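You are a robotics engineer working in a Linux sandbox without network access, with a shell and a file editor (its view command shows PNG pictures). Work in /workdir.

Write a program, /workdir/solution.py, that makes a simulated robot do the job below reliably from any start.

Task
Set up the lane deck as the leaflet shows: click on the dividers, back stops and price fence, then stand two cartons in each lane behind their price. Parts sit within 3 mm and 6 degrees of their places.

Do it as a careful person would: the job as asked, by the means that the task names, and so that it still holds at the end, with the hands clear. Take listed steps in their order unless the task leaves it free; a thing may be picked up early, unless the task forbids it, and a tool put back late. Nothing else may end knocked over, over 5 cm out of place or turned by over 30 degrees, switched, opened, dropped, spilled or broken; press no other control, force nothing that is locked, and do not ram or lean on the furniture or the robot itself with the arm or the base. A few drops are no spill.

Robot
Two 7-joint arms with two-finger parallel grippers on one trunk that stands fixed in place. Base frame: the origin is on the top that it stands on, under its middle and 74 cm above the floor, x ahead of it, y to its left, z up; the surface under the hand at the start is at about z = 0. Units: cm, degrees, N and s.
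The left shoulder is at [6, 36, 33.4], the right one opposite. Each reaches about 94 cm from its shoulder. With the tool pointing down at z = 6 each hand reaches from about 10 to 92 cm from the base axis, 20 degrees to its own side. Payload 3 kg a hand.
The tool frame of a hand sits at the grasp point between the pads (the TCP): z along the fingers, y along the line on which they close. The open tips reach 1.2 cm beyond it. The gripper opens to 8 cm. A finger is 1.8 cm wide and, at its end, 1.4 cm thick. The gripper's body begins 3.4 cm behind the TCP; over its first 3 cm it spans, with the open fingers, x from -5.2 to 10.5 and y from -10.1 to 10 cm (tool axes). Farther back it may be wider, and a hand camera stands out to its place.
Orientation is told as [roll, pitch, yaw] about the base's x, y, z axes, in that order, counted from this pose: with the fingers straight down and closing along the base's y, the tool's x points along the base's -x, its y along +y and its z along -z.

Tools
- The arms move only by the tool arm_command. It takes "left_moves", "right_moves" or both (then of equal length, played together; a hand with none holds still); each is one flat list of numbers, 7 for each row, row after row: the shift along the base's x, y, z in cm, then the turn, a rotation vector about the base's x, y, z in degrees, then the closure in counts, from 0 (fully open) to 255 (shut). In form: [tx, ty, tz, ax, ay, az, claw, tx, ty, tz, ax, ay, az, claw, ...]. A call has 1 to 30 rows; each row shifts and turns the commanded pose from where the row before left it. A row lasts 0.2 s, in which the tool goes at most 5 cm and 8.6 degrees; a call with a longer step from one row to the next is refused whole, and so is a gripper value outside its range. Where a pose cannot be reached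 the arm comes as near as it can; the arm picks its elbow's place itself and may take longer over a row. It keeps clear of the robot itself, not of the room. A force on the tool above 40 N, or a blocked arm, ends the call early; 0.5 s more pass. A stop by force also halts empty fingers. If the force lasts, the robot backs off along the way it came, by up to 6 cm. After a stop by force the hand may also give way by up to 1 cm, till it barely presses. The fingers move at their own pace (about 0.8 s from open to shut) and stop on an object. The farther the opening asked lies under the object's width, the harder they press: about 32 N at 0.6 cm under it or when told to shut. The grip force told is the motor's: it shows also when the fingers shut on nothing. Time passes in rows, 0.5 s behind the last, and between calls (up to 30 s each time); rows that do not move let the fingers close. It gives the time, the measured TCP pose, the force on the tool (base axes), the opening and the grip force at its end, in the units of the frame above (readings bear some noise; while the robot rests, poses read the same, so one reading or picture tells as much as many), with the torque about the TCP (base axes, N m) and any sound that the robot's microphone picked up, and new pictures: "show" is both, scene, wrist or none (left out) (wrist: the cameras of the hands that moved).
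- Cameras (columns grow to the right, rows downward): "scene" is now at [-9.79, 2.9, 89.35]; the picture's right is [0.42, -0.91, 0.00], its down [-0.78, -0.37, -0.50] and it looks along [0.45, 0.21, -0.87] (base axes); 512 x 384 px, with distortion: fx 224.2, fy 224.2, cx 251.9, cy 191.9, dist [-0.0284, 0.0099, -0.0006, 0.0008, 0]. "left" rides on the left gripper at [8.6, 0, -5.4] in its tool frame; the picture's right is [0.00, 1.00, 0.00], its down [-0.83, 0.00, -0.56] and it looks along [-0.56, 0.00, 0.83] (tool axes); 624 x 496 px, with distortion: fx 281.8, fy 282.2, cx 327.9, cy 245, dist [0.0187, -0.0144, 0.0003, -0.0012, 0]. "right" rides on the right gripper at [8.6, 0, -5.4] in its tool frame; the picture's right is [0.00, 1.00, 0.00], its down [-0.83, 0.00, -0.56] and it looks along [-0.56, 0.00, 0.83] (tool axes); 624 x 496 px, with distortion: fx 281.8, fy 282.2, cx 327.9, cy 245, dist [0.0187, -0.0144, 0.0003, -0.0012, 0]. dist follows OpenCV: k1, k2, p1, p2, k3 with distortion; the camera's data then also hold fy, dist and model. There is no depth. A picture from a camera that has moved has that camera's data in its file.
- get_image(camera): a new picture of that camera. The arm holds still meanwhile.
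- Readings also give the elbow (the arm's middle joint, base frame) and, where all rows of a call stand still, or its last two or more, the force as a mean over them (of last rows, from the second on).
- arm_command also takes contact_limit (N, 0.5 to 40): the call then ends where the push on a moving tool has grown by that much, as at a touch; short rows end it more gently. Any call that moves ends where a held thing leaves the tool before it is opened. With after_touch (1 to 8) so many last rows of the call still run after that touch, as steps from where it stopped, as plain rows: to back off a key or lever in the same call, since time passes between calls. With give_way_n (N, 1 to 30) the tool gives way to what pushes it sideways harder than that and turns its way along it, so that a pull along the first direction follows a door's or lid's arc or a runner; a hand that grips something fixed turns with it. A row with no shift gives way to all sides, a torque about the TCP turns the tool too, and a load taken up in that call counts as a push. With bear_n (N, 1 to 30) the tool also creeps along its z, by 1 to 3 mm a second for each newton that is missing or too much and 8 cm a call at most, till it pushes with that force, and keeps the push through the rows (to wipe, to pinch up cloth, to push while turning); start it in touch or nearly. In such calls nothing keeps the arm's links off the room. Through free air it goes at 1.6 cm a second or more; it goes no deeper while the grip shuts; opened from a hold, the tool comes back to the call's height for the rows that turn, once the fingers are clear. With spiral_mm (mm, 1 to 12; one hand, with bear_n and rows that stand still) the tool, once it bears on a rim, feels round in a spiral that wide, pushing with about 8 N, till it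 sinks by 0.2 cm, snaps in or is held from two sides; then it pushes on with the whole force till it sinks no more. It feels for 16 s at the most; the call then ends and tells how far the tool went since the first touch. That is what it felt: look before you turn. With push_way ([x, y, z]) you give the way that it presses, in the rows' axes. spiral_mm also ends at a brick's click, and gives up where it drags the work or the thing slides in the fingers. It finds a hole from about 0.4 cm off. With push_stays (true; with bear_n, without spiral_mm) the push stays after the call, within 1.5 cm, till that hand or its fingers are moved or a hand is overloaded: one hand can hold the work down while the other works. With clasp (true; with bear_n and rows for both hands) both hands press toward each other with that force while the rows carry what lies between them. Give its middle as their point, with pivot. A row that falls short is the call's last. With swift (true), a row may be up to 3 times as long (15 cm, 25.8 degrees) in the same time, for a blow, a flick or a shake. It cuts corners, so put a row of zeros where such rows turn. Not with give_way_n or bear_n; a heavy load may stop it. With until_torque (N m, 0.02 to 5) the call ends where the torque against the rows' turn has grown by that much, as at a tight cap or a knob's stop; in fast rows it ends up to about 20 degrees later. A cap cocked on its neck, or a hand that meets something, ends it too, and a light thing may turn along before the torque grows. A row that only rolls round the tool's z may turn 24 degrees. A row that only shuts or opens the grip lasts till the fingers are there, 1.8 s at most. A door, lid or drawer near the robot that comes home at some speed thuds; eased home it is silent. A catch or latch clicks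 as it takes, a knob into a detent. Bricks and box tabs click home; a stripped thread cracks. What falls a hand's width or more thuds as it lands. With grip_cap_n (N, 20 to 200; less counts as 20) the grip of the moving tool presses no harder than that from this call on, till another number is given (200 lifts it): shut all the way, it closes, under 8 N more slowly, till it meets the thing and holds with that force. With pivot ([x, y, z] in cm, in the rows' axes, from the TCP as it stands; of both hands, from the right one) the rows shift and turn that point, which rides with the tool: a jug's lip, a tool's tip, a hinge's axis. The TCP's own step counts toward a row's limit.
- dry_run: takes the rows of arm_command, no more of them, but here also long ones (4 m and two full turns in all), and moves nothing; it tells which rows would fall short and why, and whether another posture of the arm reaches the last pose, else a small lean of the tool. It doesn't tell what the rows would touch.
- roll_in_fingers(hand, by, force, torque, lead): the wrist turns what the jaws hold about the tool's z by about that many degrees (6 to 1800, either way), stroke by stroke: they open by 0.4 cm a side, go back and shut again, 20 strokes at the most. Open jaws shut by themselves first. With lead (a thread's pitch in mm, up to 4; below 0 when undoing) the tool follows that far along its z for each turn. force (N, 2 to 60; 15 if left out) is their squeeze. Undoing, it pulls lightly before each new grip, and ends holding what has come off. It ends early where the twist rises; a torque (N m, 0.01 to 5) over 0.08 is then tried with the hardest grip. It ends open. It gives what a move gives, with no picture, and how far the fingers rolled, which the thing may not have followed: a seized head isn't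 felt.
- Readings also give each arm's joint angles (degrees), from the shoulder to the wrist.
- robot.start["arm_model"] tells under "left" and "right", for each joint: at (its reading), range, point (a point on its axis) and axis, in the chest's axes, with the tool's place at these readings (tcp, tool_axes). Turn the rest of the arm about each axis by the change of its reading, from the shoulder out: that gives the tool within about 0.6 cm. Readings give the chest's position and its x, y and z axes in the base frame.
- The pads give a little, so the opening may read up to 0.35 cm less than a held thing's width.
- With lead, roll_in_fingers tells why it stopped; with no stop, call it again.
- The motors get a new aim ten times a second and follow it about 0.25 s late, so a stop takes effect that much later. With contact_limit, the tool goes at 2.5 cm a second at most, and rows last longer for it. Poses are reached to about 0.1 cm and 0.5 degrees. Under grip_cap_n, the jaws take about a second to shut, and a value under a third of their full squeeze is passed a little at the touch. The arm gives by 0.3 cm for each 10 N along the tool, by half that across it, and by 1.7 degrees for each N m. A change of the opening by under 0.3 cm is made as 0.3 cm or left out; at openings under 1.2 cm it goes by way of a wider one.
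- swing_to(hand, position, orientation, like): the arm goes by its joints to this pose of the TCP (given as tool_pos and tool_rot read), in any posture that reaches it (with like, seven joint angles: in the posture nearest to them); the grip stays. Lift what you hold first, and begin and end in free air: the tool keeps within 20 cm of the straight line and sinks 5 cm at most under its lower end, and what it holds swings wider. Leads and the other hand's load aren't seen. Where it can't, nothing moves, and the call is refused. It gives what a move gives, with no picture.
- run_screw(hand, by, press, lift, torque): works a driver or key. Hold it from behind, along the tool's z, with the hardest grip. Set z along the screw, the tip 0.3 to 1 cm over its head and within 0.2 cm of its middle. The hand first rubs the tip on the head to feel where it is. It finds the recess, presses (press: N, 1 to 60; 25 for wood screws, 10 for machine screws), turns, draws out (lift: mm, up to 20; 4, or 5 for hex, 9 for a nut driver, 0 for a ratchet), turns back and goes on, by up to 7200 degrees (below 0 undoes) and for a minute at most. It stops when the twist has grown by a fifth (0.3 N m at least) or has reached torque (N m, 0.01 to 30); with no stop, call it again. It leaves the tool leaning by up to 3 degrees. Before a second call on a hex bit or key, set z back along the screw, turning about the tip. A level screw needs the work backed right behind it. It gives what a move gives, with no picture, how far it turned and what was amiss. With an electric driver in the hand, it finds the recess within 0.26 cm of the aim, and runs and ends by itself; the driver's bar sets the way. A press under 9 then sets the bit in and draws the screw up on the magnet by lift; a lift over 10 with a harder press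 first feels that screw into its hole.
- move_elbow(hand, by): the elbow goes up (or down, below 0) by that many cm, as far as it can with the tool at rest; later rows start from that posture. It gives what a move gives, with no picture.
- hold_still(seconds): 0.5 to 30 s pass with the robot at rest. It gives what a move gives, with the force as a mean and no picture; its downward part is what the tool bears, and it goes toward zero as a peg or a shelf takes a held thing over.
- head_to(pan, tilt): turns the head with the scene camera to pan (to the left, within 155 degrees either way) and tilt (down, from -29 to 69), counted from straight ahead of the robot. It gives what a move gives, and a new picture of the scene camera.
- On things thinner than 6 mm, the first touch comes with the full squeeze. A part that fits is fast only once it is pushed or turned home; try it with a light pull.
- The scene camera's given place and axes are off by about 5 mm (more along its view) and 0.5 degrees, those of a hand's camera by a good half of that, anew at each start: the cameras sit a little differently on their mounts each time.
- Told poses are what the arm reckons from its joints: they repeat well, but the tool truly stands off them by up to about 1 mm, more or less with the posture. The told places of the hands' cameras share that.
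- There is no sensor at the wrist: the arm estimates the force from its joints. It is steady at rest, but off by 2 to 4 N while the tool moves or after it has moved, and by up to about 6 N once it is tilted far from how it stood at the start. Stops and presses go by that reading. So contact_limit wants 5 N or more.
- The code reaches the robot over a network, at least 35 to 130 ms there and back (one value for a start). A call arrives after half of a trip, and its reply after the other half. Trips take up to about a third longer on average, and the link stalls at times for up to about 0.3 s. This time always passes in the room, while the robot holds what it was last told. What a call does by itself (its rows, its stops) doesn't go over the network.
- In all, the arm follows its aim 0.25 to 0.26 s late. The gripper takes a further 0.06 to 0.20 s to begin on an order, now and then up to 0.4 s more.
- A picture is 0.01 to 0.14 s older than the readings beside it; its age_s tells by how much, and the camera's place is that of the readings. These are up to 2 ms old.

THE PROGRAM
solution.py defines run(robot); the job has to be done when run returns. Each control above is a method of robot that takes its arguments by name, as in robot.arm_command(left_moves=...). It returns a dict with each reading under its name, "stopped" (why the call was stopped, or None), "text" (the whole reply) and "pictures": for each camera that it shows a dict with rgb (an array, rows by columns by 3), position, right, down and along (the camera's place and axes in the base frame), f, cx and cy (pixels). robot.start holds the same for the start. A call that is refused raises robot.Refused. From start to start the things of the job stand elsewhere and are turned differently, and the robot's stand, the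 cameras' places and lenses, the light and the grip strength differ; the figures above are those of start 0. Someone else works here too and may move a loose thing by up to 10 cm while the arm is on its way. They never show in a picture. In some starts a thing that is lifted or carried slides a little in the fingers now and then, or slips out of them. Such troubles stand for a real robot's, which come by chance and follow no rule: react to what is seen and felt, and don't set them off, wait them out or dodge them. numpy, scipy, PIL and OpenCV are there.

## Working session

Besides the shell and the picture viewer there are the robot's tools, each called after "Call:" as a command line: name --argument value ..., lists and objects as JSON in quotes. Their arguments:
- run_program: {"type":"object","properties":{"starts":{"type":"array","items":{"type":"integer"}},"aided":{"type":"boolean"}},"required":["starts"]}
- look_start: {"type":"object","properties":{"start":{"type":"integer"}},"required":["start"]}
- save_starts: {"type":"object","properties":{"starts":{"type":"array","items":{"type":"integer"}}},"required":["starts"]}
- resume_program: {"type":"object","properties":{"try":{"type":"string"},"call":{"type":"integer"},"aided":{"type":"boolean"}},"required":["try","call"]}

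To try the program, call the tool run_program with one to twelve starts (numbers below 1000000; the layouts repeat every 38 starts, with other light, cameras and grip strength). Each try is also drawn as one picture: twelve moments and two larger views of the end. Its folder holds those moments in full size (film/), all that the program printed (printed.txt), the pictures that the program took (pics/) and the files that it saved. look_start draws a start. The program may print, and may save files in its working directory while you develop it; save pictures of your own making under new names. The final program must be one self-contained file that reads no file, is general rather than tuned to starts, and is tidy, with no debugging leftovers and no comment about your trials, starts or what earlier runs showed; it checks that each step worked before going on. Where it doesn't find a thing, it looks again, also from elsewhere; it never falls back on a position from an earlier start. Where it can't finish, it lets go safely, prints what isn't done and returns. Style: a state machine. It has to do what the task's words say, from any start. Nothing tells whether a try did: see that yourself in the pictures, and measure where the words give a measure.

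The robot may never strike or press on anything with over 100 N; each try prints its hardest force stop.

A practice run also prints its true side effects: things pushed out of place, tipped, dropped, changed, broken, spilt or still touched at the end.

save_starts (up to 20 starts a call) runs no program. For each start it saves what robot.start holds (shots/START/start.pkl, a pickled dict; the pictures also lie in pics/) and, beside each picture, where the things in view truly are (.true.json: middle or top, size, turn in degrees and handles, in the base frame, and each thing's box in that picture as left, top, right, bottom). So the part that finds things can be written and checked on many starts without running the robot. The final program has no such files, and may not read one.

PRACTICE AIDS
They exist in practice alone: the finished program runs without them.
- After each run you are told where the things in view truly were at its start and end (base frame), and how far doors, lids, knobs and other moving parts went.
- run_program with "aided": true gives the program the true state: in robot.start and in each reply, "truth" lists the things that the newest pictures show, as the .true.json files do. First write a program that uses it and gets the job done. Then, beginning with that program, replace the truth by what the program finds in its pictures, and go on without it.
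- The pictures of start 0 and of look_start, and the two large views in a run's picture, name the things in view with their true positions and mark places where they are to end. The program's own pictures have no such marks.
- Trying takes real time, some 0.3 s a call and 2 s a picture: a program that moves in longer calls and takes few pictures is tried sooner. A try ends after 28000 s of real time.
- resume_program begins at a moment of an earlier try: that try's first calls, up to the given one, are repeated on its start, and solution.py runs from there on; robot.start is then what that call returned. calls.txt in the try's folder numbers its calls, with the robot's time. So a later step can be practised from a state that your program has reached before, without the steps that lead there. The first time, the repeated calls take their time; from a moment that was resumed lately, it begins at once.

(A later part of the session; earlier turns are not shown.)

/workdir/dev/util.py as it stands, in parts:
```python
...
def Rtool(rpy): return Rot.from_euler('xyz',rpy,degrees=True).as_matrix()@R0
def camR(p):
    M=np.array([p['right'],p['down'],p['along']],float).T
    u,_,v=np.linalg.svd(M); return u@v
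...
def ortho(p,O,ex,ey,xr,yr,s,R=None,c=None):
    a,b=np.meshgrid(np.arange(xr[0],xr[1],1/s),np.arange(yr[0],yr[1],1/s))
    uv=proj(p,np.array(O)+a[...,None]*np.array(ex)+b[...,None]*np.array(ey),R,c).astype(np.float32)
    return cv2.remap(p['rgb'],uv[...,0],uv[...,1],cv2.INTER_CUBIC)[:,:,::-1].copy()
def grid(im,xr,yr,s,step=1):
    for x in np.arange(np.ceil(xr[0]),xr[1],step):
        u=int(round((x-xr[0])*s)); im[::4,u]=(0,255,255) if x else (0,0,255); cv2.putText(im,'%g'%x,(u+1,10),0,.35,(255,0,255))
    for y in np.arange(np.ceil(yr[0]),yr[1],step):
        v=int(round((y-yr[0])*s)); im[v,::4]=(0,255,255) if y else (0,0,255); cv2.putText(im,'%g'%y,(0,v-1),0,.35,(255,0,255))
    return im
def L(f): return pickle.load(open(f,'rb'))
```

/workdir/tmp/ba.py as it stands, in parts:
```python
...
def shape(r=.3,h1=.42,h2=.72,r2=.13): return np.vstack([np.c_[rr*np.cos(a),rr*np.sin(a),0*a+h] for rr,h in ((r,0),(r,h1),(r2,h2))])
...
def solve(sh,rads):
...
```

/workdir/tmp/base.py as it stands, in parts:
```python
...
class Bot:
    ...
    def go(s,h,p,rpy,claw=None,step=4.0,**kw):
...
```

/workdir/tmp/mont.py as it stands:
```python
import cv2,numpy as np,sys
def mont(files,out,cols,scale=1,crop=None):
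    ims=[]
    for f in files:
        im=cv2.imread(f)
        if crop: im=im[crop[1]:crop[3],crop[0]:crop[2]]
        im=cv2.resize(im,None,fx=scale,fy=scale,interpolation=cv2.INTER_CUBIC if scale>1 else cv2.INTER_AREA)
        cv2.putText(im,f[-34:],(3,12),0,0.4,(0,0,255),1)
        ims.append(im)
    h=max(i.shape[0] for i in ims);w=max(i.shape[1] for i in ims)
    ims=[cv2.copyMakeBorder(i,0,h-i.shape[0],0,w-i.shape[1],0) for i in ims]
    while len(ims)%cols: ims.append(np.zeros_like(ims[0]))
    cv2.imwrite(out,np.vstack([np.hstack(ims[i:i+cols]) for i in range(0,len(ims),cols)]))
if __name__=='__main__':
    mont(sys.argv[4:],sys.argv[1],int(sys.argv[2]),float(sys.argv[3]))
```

View /workdir/tmp/m.png

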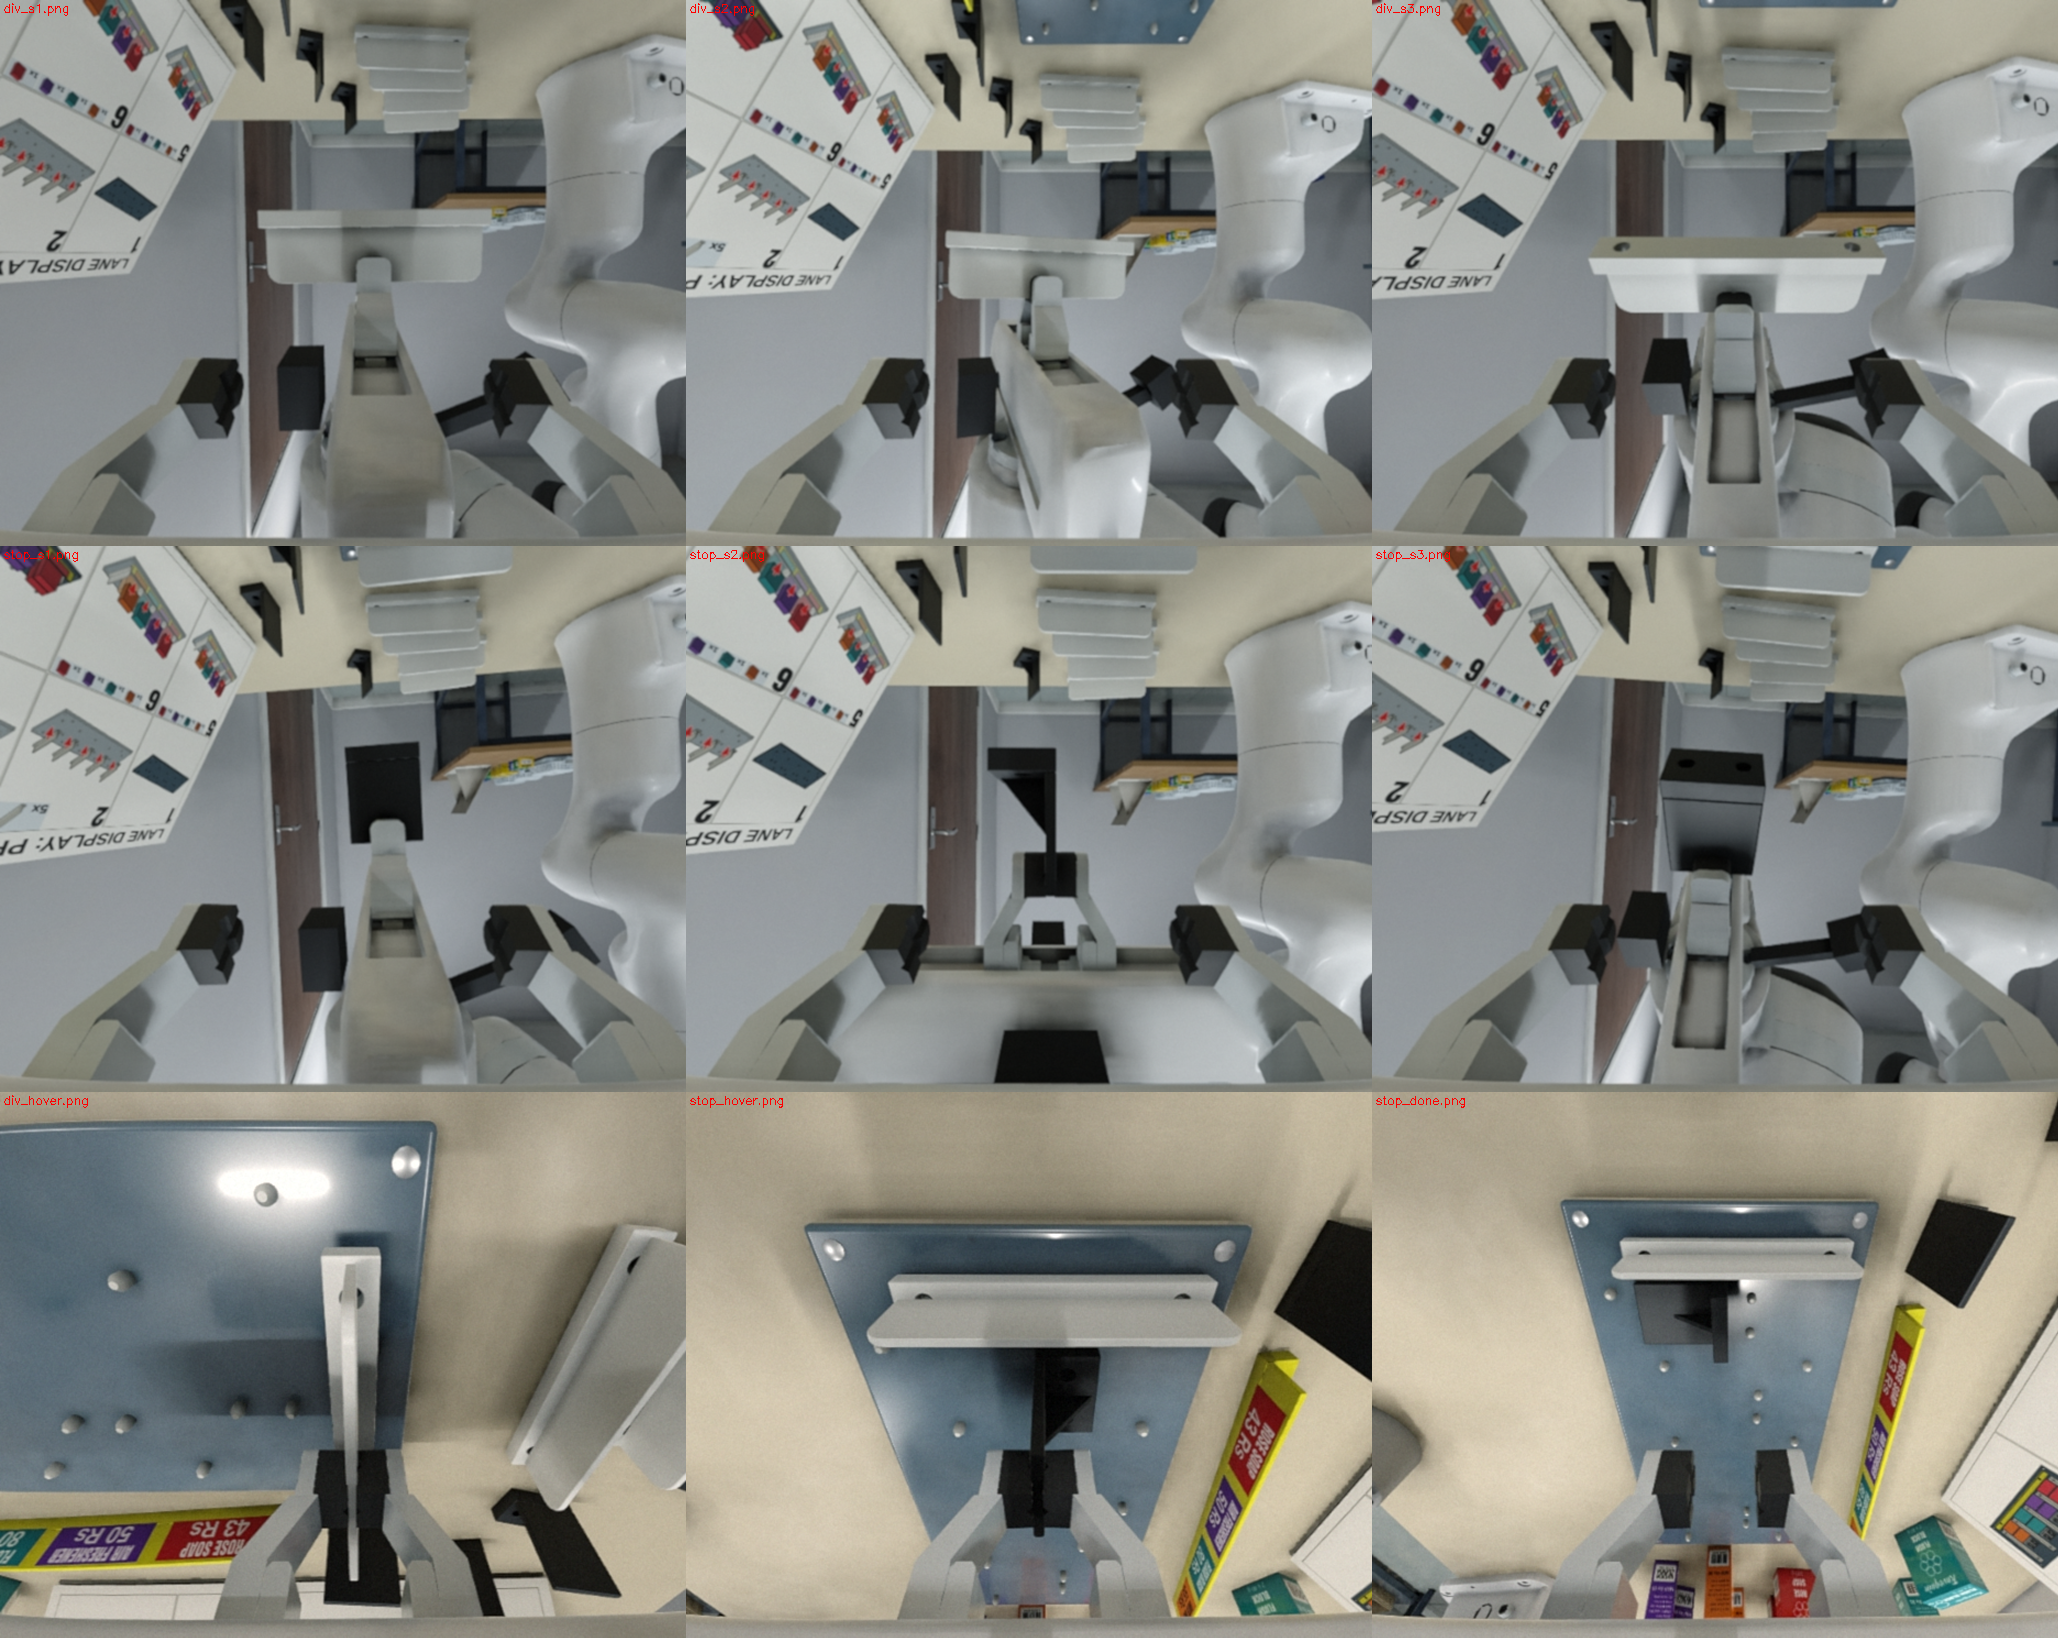

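```bash
cd /workdir; cat > tmp/a.py <<'E'
import sys; sys.path.insert(0,'dev')
from util import *
dR=L('tmp/cal1.pkl')[0]
def cam(p,d): R=camR(p); return R@Rot.from_rotvec(d[3:],degrees=True).as_matrix(), p['position']+R@d[:3]
d='runs/006_start1/'
def v(n,O,ex,ey,xr,yr,s,g=1):
    p=L(d+n+'.pkl')['pic']; r=L(d+n+'_r.pkl'); R=Rtool(r['left_tool_rot']); t=np.array(r['left_tool_pos'])
    print(n,(p['position']-t)@R)
    im=ortho(p,t+R@O,R@ex,R@ey,xr,yr,s,*cam(p,dR)); im=(255*(im/255.)**g).astype(np.uint8)
    return grid(im,xr,yr,s)
X,Y,Z=np.eye(3)
a=v('div_s1',-.15*Y,X,Z,(-7.5,7.5),(-1.5,4.5),110)
b=v('div_s3',3.73*Z,X,Y,(-7.5,7.5),(-1.5,1.5),110)
c=np.hstack([v('stop_s2',-2.1*X,Y,Z,(-3,2),(-1,6),110,.5),v('stop_s2',0*X,Y,Z,(-3,2),(-1,6),110,.5),v('stop_s3',5.39*Z,X,Y,(-2.5,2.5),(-3.5,3.5),110,.4)])
cv2.imwrite('tmp/m.png',np.vstack([a,b,c[:,:a.shape[1]]]))
E
python3 tmp/a.py
```

```text
div_s1 [ -0.643 -17.549   2.585]
div_s3 [  0.14  -11.088  11.604]
stop_s2 [-13.92    0.014   2.829]
stop_s2 [-13.92    0.014   2.829]
stop_s3 [  0.792 -10.192  12.494]
```

View /workdir/tmp/m.png

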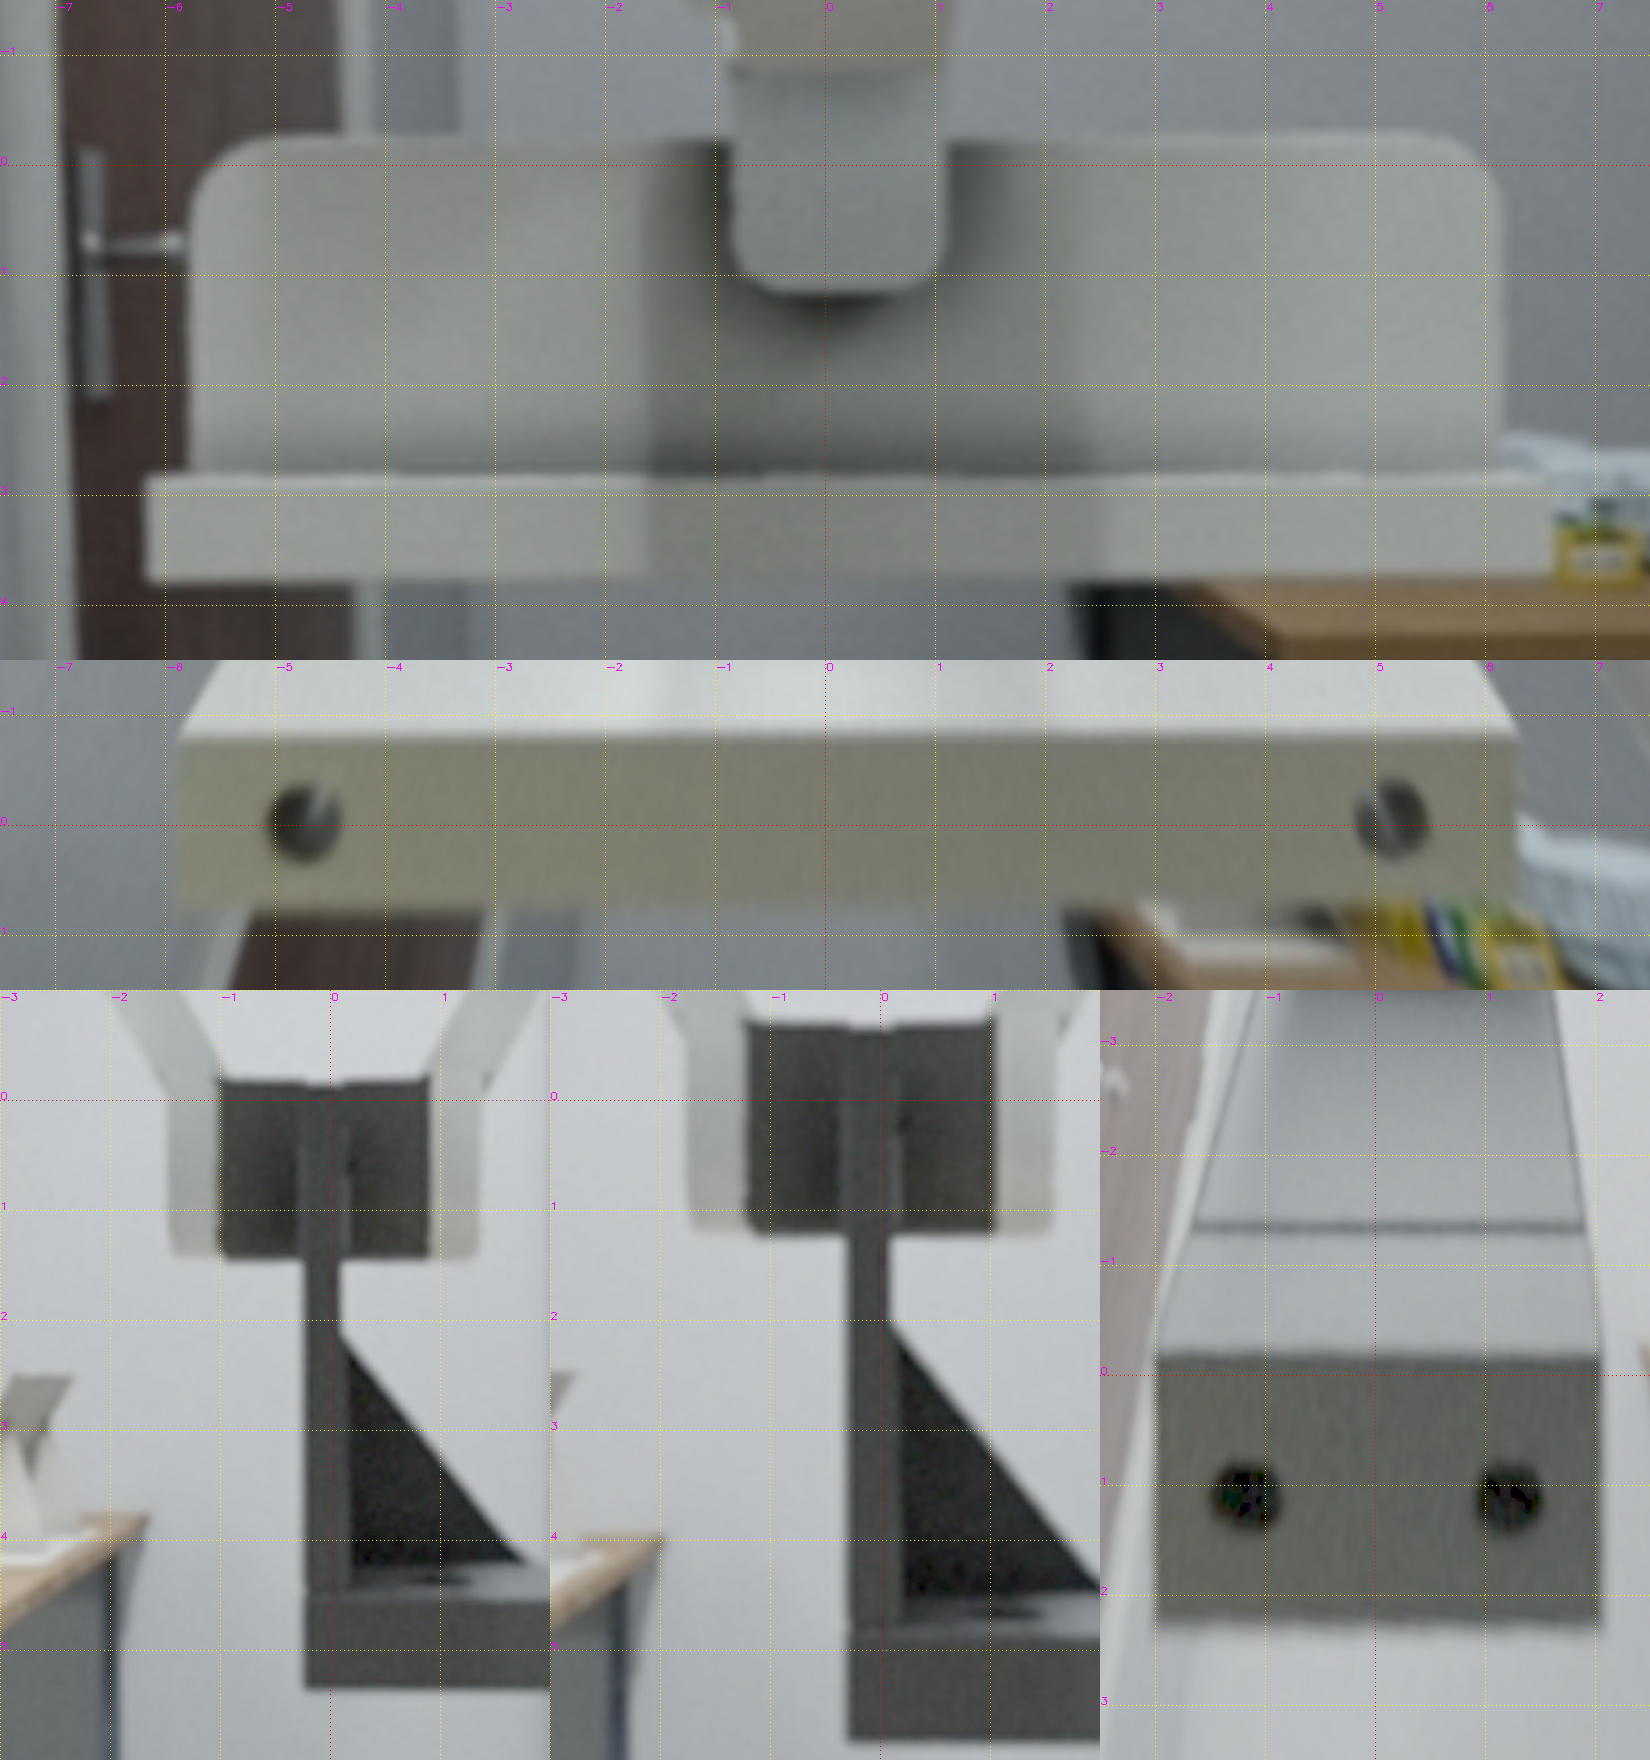

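```bash
cd /workdir; cat > tmp/a.py <<'E'
import sys; sys.path.insert(0,'dev')
from util import *
p=L('runs/005_start1/leaf_c.pkl')['pic']
K=np.array([[p['f'],0,p['cx']],[0,p['fy'],p['cy']],[0,0,1]])
im=p['rgb'][:,:,::-1].copy()
# corners picked in the 2.6x zoomed, 180-degree turned crop
z=np.array([[207,1296],[706,1288],[713,1505],[251,1514]],float)-[0,1248]
uv=np.c_[623-((z[:,0]+.5)/2.6-.5),495-(200+(z[:,1]+.5)/2.6-.5)]
s=44
dst=np.array([[-17.8,-7.4],[17.8,-7.4],[17.8,9.3],[-17.8,9.3]])
H=cv2.getPerspectiveTransform(uv.astype(np.float32),((dst-[-20,-10])*s).astype(np.float32))
o=cv2.warpPerspective(im,H,(40*s,22*s),flags=cv2.INTER_LANCZOS4)
g=o.astype(float)
import matplotlib; 
E
sed -i 's/^import matplotlib; //' tmp/a.py; cat >> tmp/a.py <<'E'
for y in (11.55,3.85,-3.85,-11.55):
    u=int((20-y)*s); prof=g[:,u-60:u+60].mean(1).max(1); d=np.gradient(cv2.GaussianBlur(prof,(0,0),2).ravel())
    from scipy.signal import find_peaks
    pk=find_peaks(abs(d),height=.5)[0]; print(y,[(round(-(k/s-10),2),int(np.sign(d[k]))) for k in pk]); mn=find_peaks(-prof,prominence=8)[0]; print('   minima',[round(-(k/s-10),2) for k in mn])
cv2.imwrite('tmp/m.png',grid(o,(-20,20),(-10,12),s))
E
python3 tmp/a.py; cd runs/006_start1;  python3 ../../tmp/mont.py ../../tmp/m2.png 2 1.4 fence_[0-3].png
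```

```text
11.55 [(np.float64(7.41), -1), (np.float64(2.25), -1), (np.float64(1.25), 1), (np.float64(0.09), 1), (np.float64(-0.27), -1), (np.float64(-0.98), 1), (np.float64(-3.36), -1), (np.float64(-3.91), 1), (np.float64(-6.45), -1), (np.float64(-6.91), 1), (np.float64(-8.02), -1), (np.float64(-9.41), 1)]
   minima [np.float64(1.95), np.float64(0.39), np.float64(-0.43), np.float64(-3.66), np.float64(-6.68), np.float64(-8.8)]
3.85 [(np.float64(7.39), -1), (np.float64(3.05), -1), (np.float64(2.09), 1), (np.float64(1.64), -1), (np.float64(0.91), 1), (np.float64(0.41), 1), (np.float64(-0.18), 1), (np.float64(-3.02), -1), (np.float64(-3.57), 1), (np.float64(-6.45), -1), (np.float64(-6.84), 1), (np.float64(-7.95), -1), (np.float64(-8.5), -1), (np.float64(-9.39), 1)]
   minima [np.float64(2.73), np.float64(1.18), np.float64(-3.3), np.float64(-6.59), np.float64(-8.91)]
-3.85 [(np.float64(7.43), -1), (np.float64(3.8), -1), (np.float64(2.91), 1), (np.float64(2.43), -1), (np.float64(1.75), 1), (np.float64(1.39), -1), (np.float64(0.64), 1), (np.float64(-2.66), -1), (np.float64(-3.14), 1), (np.float64(-6.43), -1), (np.float64(-6.89), 1), (np.float64(-7.86), -1), (np.float64(-8.48), -1), (np.float64(-9.34), 1)]
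   minima [np.float64(3.55), np.float64(2.02), np.float64(0.84), np.float64(-2.89), np.float64(-6.61), np.float64(-8.91)]
-11.55 [(np.float64(7.34), -1), (np.float64(1.64), 1), (np.float64(0.55), 1), (np.float64(-0.07), 1), (np.float64(-0.52), 1), (np.float64(-3.27), -1), (np.float64(-3.77), 1), (np.float64(-6.41), -1), (np.float64(-6.86), 1), (np.float64(-7.45), -1), (np.float64(-7.77), -1), (np.float64(-8.41), -1), (np.float64(-9.34), 1)]
   minima [np.float64(2.39), np.float64(-3.52), np.float64(-6.66), np.float64(-8.82)]
```

View /workdir/tmp/m.png

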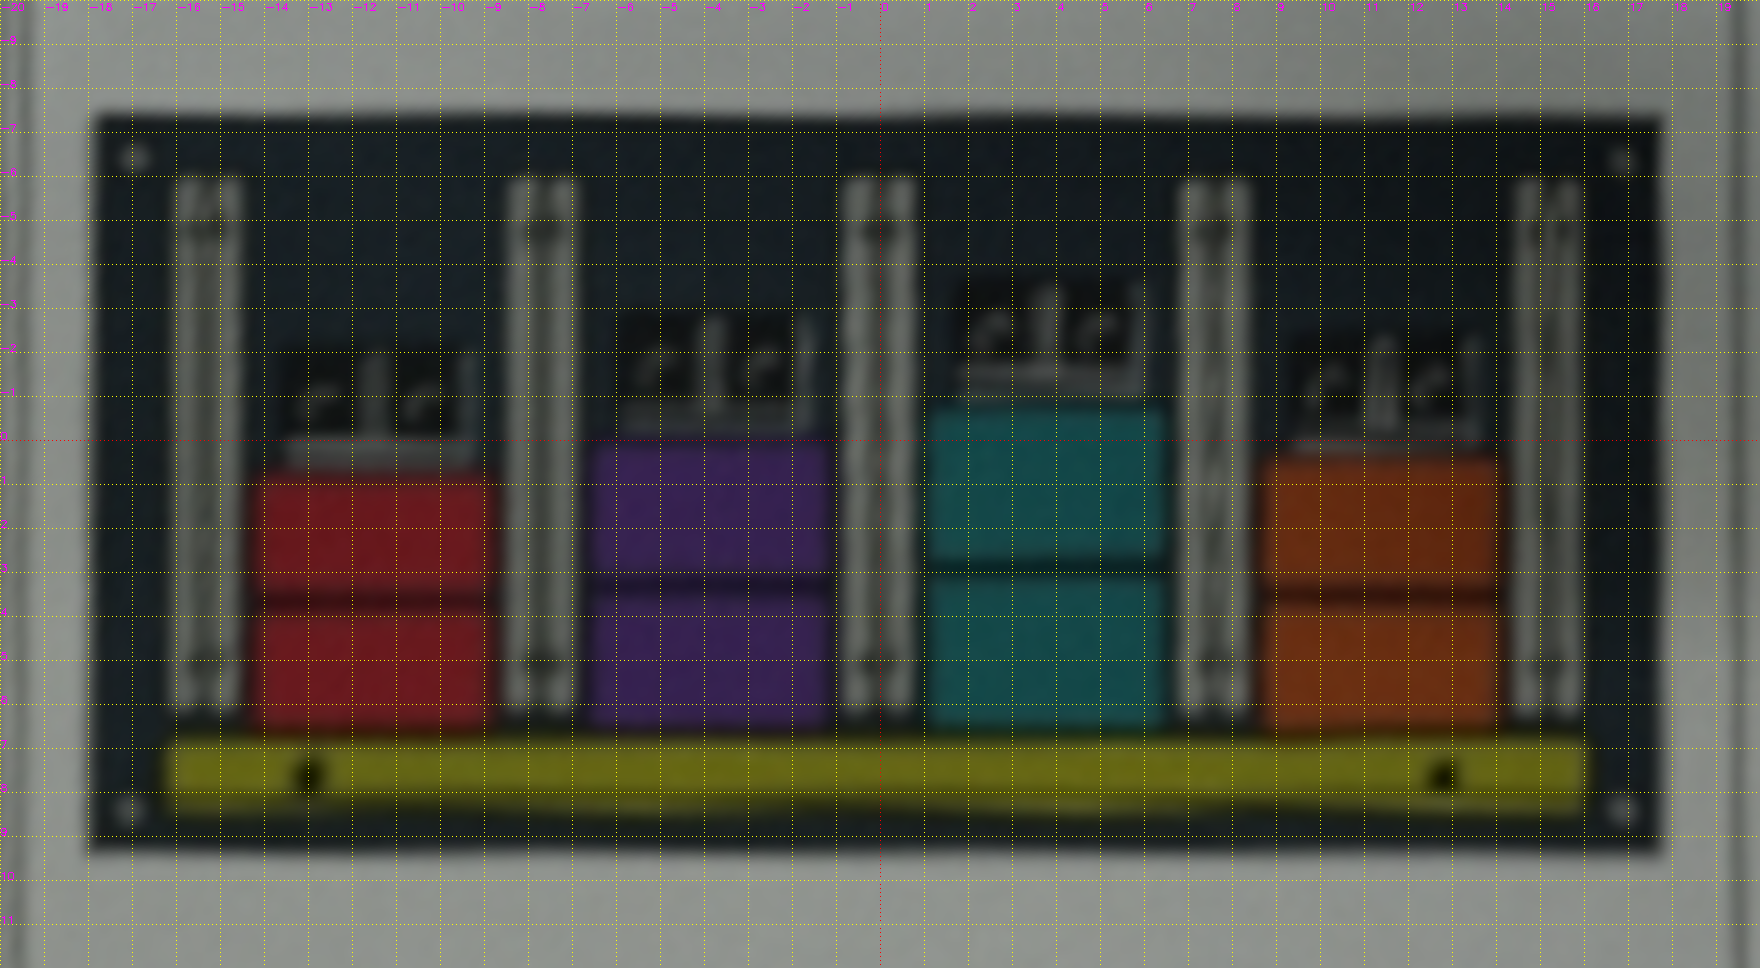

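View /workdir/tmp/m2.png

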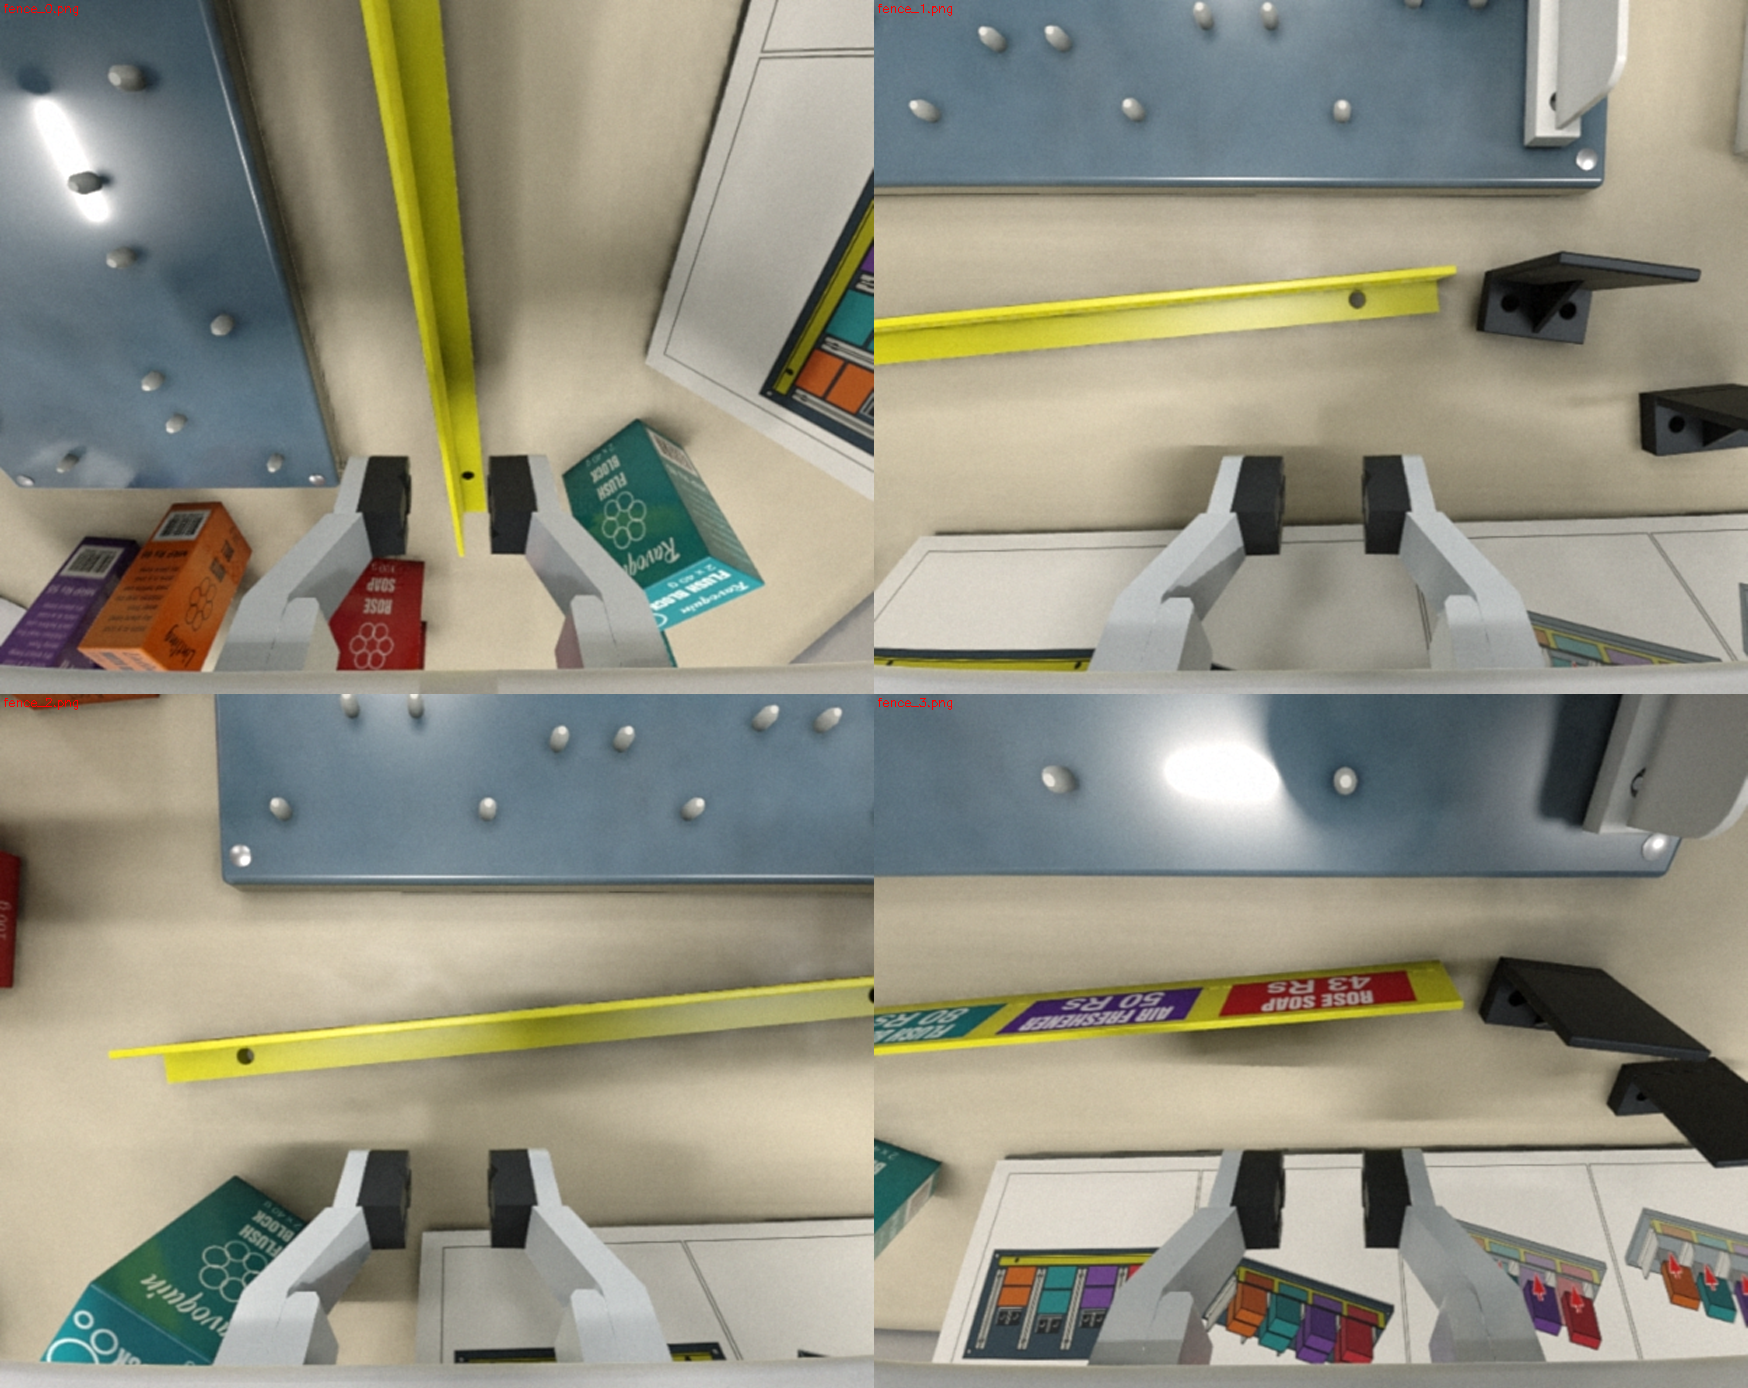

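```bash
cd /workdir; cat > dev/kin0.py <<'E'
class Chain:
    def __init__(s,model,start):
        C=np.array(start['chest axes']).T; c=np.array(start['chest position'])
        s.q0=np.array(model['at']); s.lim=np.array(model['range'])
        s.p=np.array(model['point'])@C.T+c; s.a=np.array(model['axis'])@C.T; s.a/=np.linalg.norm(s.a,axis=1)[:,None]
        s.T0=np.eye(4); s.T0[:3,:3]=C@np.array(model['tool_axes']).T; s.T0[:3,3]=C@model['tcp']+c
        s.K=np.array([np.cross(np.eye(3),a) for a in s.a])
    def fk(s,q):
        q=np.atleast_2d(q); t=np.radians(q-s.q0); n=len(q); M=np.tile(np.eye(4),(n,1,1)); out=[]
        for j in range(7):
            E=np.tile(np.eye(4),(n,1,1)); R=np.eye(3)+np.sin(t[:,j,None,None])*s.K[j]+(1-np.cos(t[:,j,None,None]))*(s.K[j]@s.K[j])
            E[:,:3,:3]=R; E[:,:3,3]=s.p[j]-R@s.p[j]; M=M@E; out.append(M)
        F=np.stack(out,1); return F,M@s.T0
    def ik(s,T,q,it=60):
        q=np.array(q,float)
        for _ in range(it):
            F,M=s.fk(q); a=np.einsum('njab,jb->nja',F[...,:3,:3],s.a); p=np.einsum('njab,jb->nja',F[...,:3,:3],s.p)+F[...,:3,3]
            J=np.concatenate([np.cross(a,M[:,None,:3,3]-p),20*a],2).transpose(0,2,1)
            e=np.c_[T[:3,3]-M[:,:3,3],20*Rot.from_matrix(T[:3,:3]@M[:,:3,:3].transpose(0,2,1)).as_rotvec()]
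            dq=np.degrees(J.transpose(0,2,1)@np.linalg.solve(J@J.transpose(0,2,1)+1*np.eye(6),e[...,None]))[...,0]
            q=np.clip(q+dq/np.maximum(1,abs(dq).max(1)/20)[:,None],s.lim[:,0]+4,s.lim[:,1]-4)
        return q[np.linalg.norm(e,axis=1)<.05]
def pose(p,rpy):
    T=np.eye(4); T[:3,:3]=Rtool(rpy); T[:3,3]=p; return T
E
cat tmp/base.py dev/kin0.py > solution.py; cat >> solution.py <<'E'
def run(robot):
    np.set_printoptions(suppress=True,linewidth=200,precision=1)
    b=Bot(robot); rng=np.random.default_rng(0)
    ch={h:Chain(robot.start['arm_model'][h],robot.start) for h in ('left','right')}
    b.go('right',[40,-50,35],[0,0,0])
    def swing(h,p,rpy,score):
        c=ch[h]; Q=c.ik(pose(p,rpy),rng.uniform(c.lim[:,0],c.lim[:,1],(100,7)))
        if not len(Q): print('no ik',p); return
        m=np.minimum(Q-c.lim[:,0],c.lim[:,1]-Q).min(1); q=Q[np.argmax(score(Q,m))]
        t0=b.last['time']
        try: b.last=robot.swing_to(hand=h,position=list(map(float,p)),orientation=list(map(float,rpy)),like=q.tolist())
        except robot.Refused as e: print('refused',p,rpy,q,e); return
        r=b.last; qq=np.array(r[h+'_joint angles'])
        print(p,rpy,len(Q),'want',q,'got',qq,r[h+'_tool_pos'],r[h+'_tool_rot'],'fk err',ch[h].fk(qq)[1][0,:3,3]-r[h+'_tool_pos'],'dt %.1f'%(r['time']-t0),r['stopped'])
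    near=lambda Q,m: np.minimum(m,25)-.1*abs(Q-b.last['left_joint angles']).max(1)
    swing('left',[40,20,20],[0,0,0],near)
    swing('left',[40,20,20],[0,0,0],lambda Q,m: -abs(Q[:,2]-40)-abs(Q[:,0]))
    swing('left',[40,20,20],[0,0,0],lambda Q,m: -abs(Q[:,2]+40)-abs(Q[:,0]-60))
    swing('left',[38,20,20],[0,0,0],near)
    swing('left',[30,36,14],[0,0,0],near)
    swing('left',[25,38,14],[0,0,0],near)
    print(robot.dry_run(left_moves=[0,0,-10,0,0,0,0])['text'])
    swing('left',[22,42,14],[0,0,0],near)
    print(robot.dry_run(left_moves=[0,0,-10,0,0,0,0])['text'])
    print(robot.dry_run(left_moves=[0,0,-10,0,0,0,0,0,0,5,0,0,0,0,8,-10,0,0,0,0,0,4,-25,0,0,0,0,0,0,0,-4,0,0,0,0])['text'])
    swing('left',[22,42,14],[0,20,0],near)
    print(robot.dry_run(left_moves=[0,0,-10,0,0,0,0])['text'])
    swing('left',[22,42,14],[0,0,180],near)
    print(robot.dry_run(left_moves=[0,0,-10,0,0,0,0])['text'])
    swing('left',[35,10,14],[0,0,180],near)
    swing('left',[35,10,14],[0,0,0],near)
    swing('left',[16,-24,18],[0,0,0],near)
    print(robot.dry_run(left_moves=[0,0,-10,0,0,0,0])['text'])
    swing('left',[35,10,24],[0,0,0],near)
    print(b.last['text'])
E
```

```text
(no output)
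```

Call:
run_program --starts '[1]'

```text
start 1: the program ran to its end; ended at 30 s after 18 calls; force stops 0; side effects: none; picture: runs/007_start1/film.png
truly, at the start (base frame, cm): rose soap carton middle [42.0, -27.7, 4.3], turned -7.0 degrees; rose soap carton middle [41.7, -37.0, 4.3], turned -8.0 degrees; air freshener carton middle [24.4, -26.4, 3.9], turned -98.0 degrees; air freshener carton middle [25.3, -34.3, 3.9], turned -117.0 degrees; flush block carton middle [56.1, -16.4, 3.5], turned -126.0 degrees; flush block carton middle [59.3, -32.3, 3.5], turned -86.0 degrees; moth ball carton middle [31.8, -22.7, 3.7], turned -87.0 degrees; moth ball carton middle [33.8, -35.2, 3.7], turned -85.0 degrees; lane divider middle [28.8, 43.3, 2.0], turned -83.0 degrees; lane divider middle [29.4, 36.5, 2.0], turned -87.0 degrees; lane divider middle [31.6, 30.8, 2.0], turned -92.0 degrees; lane divider middle [33.1, 26.5, 2.0], turned -94.0 degrees; lane divider middle [34.5, 22.4, 2.0], turned -91.0 degrees; back stop middle [41.2, 38.3, 2.8], turned -114.0 degrees; back stop middle [45.6, 16.8, 2.8], turned -97.0 degrees; back stop middle [44.5, 28.2, 2.8], turned -108.0 degrees
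truly, at the end (base frame, cm): rose soap carton middle [42.0, -27.7, 4.3], turned -7.0 degrees; rose soap carton middle [41.7, -37.0, 4.3], turned -8.0 degrees; air freshener carton middle [24.4, -26.4, 3.9], turned -98.0 degrees; air freshener carton middle [25.3, -34.3, 3.9], turned -117.0 degrees; flush block carton middle [56.1, -16.4, 3.5], turned -126.0 degrees; flush block carton middle [59.3, -32.3, 3.5], turned -86.0 degrees; moth ball carton middle [31.8, -22.7, 3.7], turned -87.0 degrees; moth ball carton middle [33.8, -35.2, 3.7], turned -85.0 degrees; lane divider middle [28.8, 43.3, 2.0], turned -83.0 degrees; back stop middle [41.2, 38.3, 2.8], turned -114.0 degrees; back stop middle [45.6, 16.8, 2.8], turned -97.0 degrees; back stop middle [44.5, 28.2, 2.8], turned -108.0 degrees; back stop middle [50.4, 24.0, 2.8], turned -84.0 degrees; price fence middle [46.5, -3.6, 1.7], turned -85.0 degrees; header board middle [38.5, -57.5, 7.1], turned 0.0 degrees; leaflet middle [64.6, 11.8, 13.3], turned -89.0 degrees
 29. ] [38.02, 20.04, 20.01] [0.0, -0.1, 0.0] fk err [0. 0. 0.] dt 0.9 None
[30, 36, 14] [0, 0, 0] 3 want [ -91.9    9.5   98.7  154.5  160.   -28.4 -155.3] got [ -90.2   13.1   99.4  155.5  152.7  -29.4 -146.2] [29.99, 36.01, 13.94] [0.0, -0.1, 0.2] fk err [-0. -0.  0.] dt 5.0 None
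no ik [25, 38, 14]
every row is in reach
refused [22, 42, 14] [0, 0, 0] [ -82.3  -20.2   48.   168.8 -147.8  -28.9  115. ] it found no way there; nothing moved
every row is in reach
left hand would fall short: row 4, 5 (row 4: joint 5, 6 at its end (1 is at the shoulder); short by 12.6 cm and 0.0 degrees; another posture of the arm reaches the last pose)
no ik [22, 42, 14]
every row is in reach
[22, 42, 14] [0, 0, 180] 3 want [-155.1   14.8  143.6  167.   160.   -26.4    7.4] got [-144.1   17.9  135.5  168.   152.6  -27.8   17.5] [22.02, 41.98, 14.01] [0.1, 0.0, -179.9] fk err [-0.  0. -0.] dt 5.3 None
left hand would fall short: row 1 (row 1: the arm would meet the robot's body; short by 6.9 cm and 0.0 degrees; another posture of the arm reaches the last pose)
[35, 10, 14] [0, 0, 180] 35 want [ -38.6  -51.1   89.2  152.1   68.7   56.6 -184.6] got [ -38.3  -46.3   89.1  152.6   65.6   52.3 -182.6] [35.01, 9.96, 14.01] [0.0, 0.2, -179.8] fk err [0.  0.1 0. ] dt 5.6 None
[35, 10, 14] [0, 0, 0] 42 want [-38.5 -47.5  89.2 152.4  66.4  53.6  -3.4] got [-38.4 -45.7  89.2 152.5  64.8  52.   -2.3] [35.04, 9.95, 14.0] [0.2, -0.1, 0.1] fk err [-0.  0. -0.] dt 5.1 None
refused [16, -24, 18] [0, 0, 0] [-33.7 -68.2  96.3 108.5  70.9  77.6  41.2] it found no way there; nothing moved
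every row is in reach
[35, 10, 24] [0, 0, 0] 38 want [-27.4 -51.   68.4 150.4  52.2  66.    2.9] got [-28.4 -53.2  69.1 150.2  53.7  67.7   1.8] [34.95, 10.04, 23.99] [0.2, -0.1, 0.0] fk err [0. 0. 0.] dt 1.6 None
time: 30.2
left_tool_pos: [34.95, 10.04, 23.99]
left_tool_rot: [0.2, -0.1, 0.0]
left_ft_force: [1.0, 1.5, -2.2]
left_ft_torque: [0.0, 0.06, -0.11]
left_gripper_width: 7.99
left_grip_force: 0.0
left_joint angles: [-28.4, -53.2, 69.1, 150.2, 53.7, 67.7, 1.8]
left_elbow: [-11.02, 18.01, 54.68]
right_tool_pos: [39.96, -49.99, 35.06]
right_tool_rot: [0.0, 0.0, 0.0]
right_ft_force: [0.6, 0.0, -2.7]
right_ft_torque: [-0.04, 0.28, -0.09]
right_gripper_width: 7.99
right_grip_force: 0.1
right_joint angles: [5.5, -36.6, -24.8, 147.5, -15.7, 67.4, -8.6]
right_elbow: [-6.49, -40.7, 63.19]
chest position: [0.01, 0.01, 33.41]
chest axes: [[1.0, 0.0, 0.0], [0.0, 1.0, 0.0], [0.0, 0.0, 1.0]]
head pan, tilt: [10.9, 63.6]
```

```bash
cd /workdir; cd $(ls -d runs/*start1 | tail -1); pwd; head -24 printed.txt | cut -c1-420
```

```text
/workdir/runs/007_start1
refused [40, 20, 20] [0, 0, 0] [-51.9 -74.7  77.6 152.3  72.   82.  -24.7] it found no way there; nothing moved
[40, 20, 20] [0, 0, 0] 41 want [ -1.9 -18.9  29.4 158.8  14.7  38.8  14.6] got [ -1.2 -18.9  28.6 158.8  14.   38.6  15.1] [39.97, 19.99, 20.0] [0.1, -0.2, 0.0] fk err [0.1 0.  0.1] dt 1.8 None
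[40, 20, 20] [0, 0, 0] 42 want [ 33.7 -17.   -9.1 159.1  -4.3  37.8  28.4] got [ 32.  -16.8  -7.3 159.1  -3.5  37.7  27.7] [39.98, 19.96, 19.94] [0.1, 0.0, -0.1] fk err [-0.  0. -0.] dt 1.9 None
[38, 20, 20] [0, 0, 0] 41 want [ 34.5 -20.3  -8.8 162.2  -5.   38.   30.2] got [ 32.1 -20.3  -6.2 162.2  -3.6  38.   29. ] [38.02, 20.04, 20.01] [0.0, -0.1, 0.0] fk err [0. 0. 0.] dt 0.9 None
[30, 36, 14] [0, 0, 0] 3 want [ -91.9    9.5   98.7  154.5  160.   -28.4 -155.3] got [ -90.2   13.1   99.4  155.5  152.7  -29.4 -146.2] [29.99, 36.01, 13.94] [0.0, -0.1, 0.2] fk err [-0. -0.  0.] dt 5.0 None
no ik [25, 38, 14]
every row is in reach
refused [22, 42, 14] [0, 0, 0] [ -82.3  -20.2   48.   168.8 -147.8  -28.9  115. ] it found no way there; nothing moved
every row is in reach
left hand would fall short: row 4, 5 (row 4: joint 5, 6 at its end (1 is at the shoulder); short by 12.6 cm and 0.0 degrees; another posture of the arm reaches the last pose)
no ik [22, 42, 14]
every row is in reach
[22, 42, 14] [0, 0, 180] 3 want [-155.1   14.8  143.6  167.   160.   -26.4    7.4] got [-144.1   17.9  135.5  168.   152.6  -27.8   17.5] [22.02, 41.98, 14.01] [0.1, 0.0, -179.9] fk err [-0.  0. -0.] dt 5.3 None
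left hand would fall short: row 1 (row 1: the arm would meet the robot's body; short by 6.9 cm and 0.0 degrees; another posture of the arm reaches the last pose)
[35, 10, 14] [0, 0, 180] 35 want [ -38.6  -51.1   89.2  152.1   68.7   56.6 -184.6] got [ -38.3  -46.3   89.1  152.6   65.6   52.3 -182.6] [35.01, 9.96, 14.01] [0.0, 0.2, -179.8] fk err [0.  0.1 0. ] dt 5.6 None
[35, 10, 14] [0, 0, 0] 42 want [-38.5 -47.5  89.2 152.4  66.4  53.6  -3.4] got [-38.4 -45.7  89.2 152.5  64.8  52.   -2.3] [35.04, 9.95, 14.0] [0.2, -0.1, 0.1] fk err [-0.  0. -0.] dt 5.1 None
refused [16, -24, 18] [0, 0, 0] [-33.7 -68.2  96.3 108.5  70.9  77.6  41.2] it found no way there; nothing moved
every row is in reach
[35, 10, 24] [0, 0, 0] 38 want [-27.4 -51.   68.4 150.4  52.2  66.    2.9] got [-28.4 -53.2  69.1 150.2  53.7  67.7   1.8] [34.95, 10.04, 23.99] [0.2, -0.1, 0.0] fk err [0. 0. 0.] dt 1.6 None
time: 30.2
left_tool_pos: [34.95, 10.04, 23.99]
left_tool_rot: [0.2, -0.1, 0.0]
left_ft_force: [1.0, 1.5, -2.2]
left_ft_torque: [0.0, 0.06, -0.11]
```

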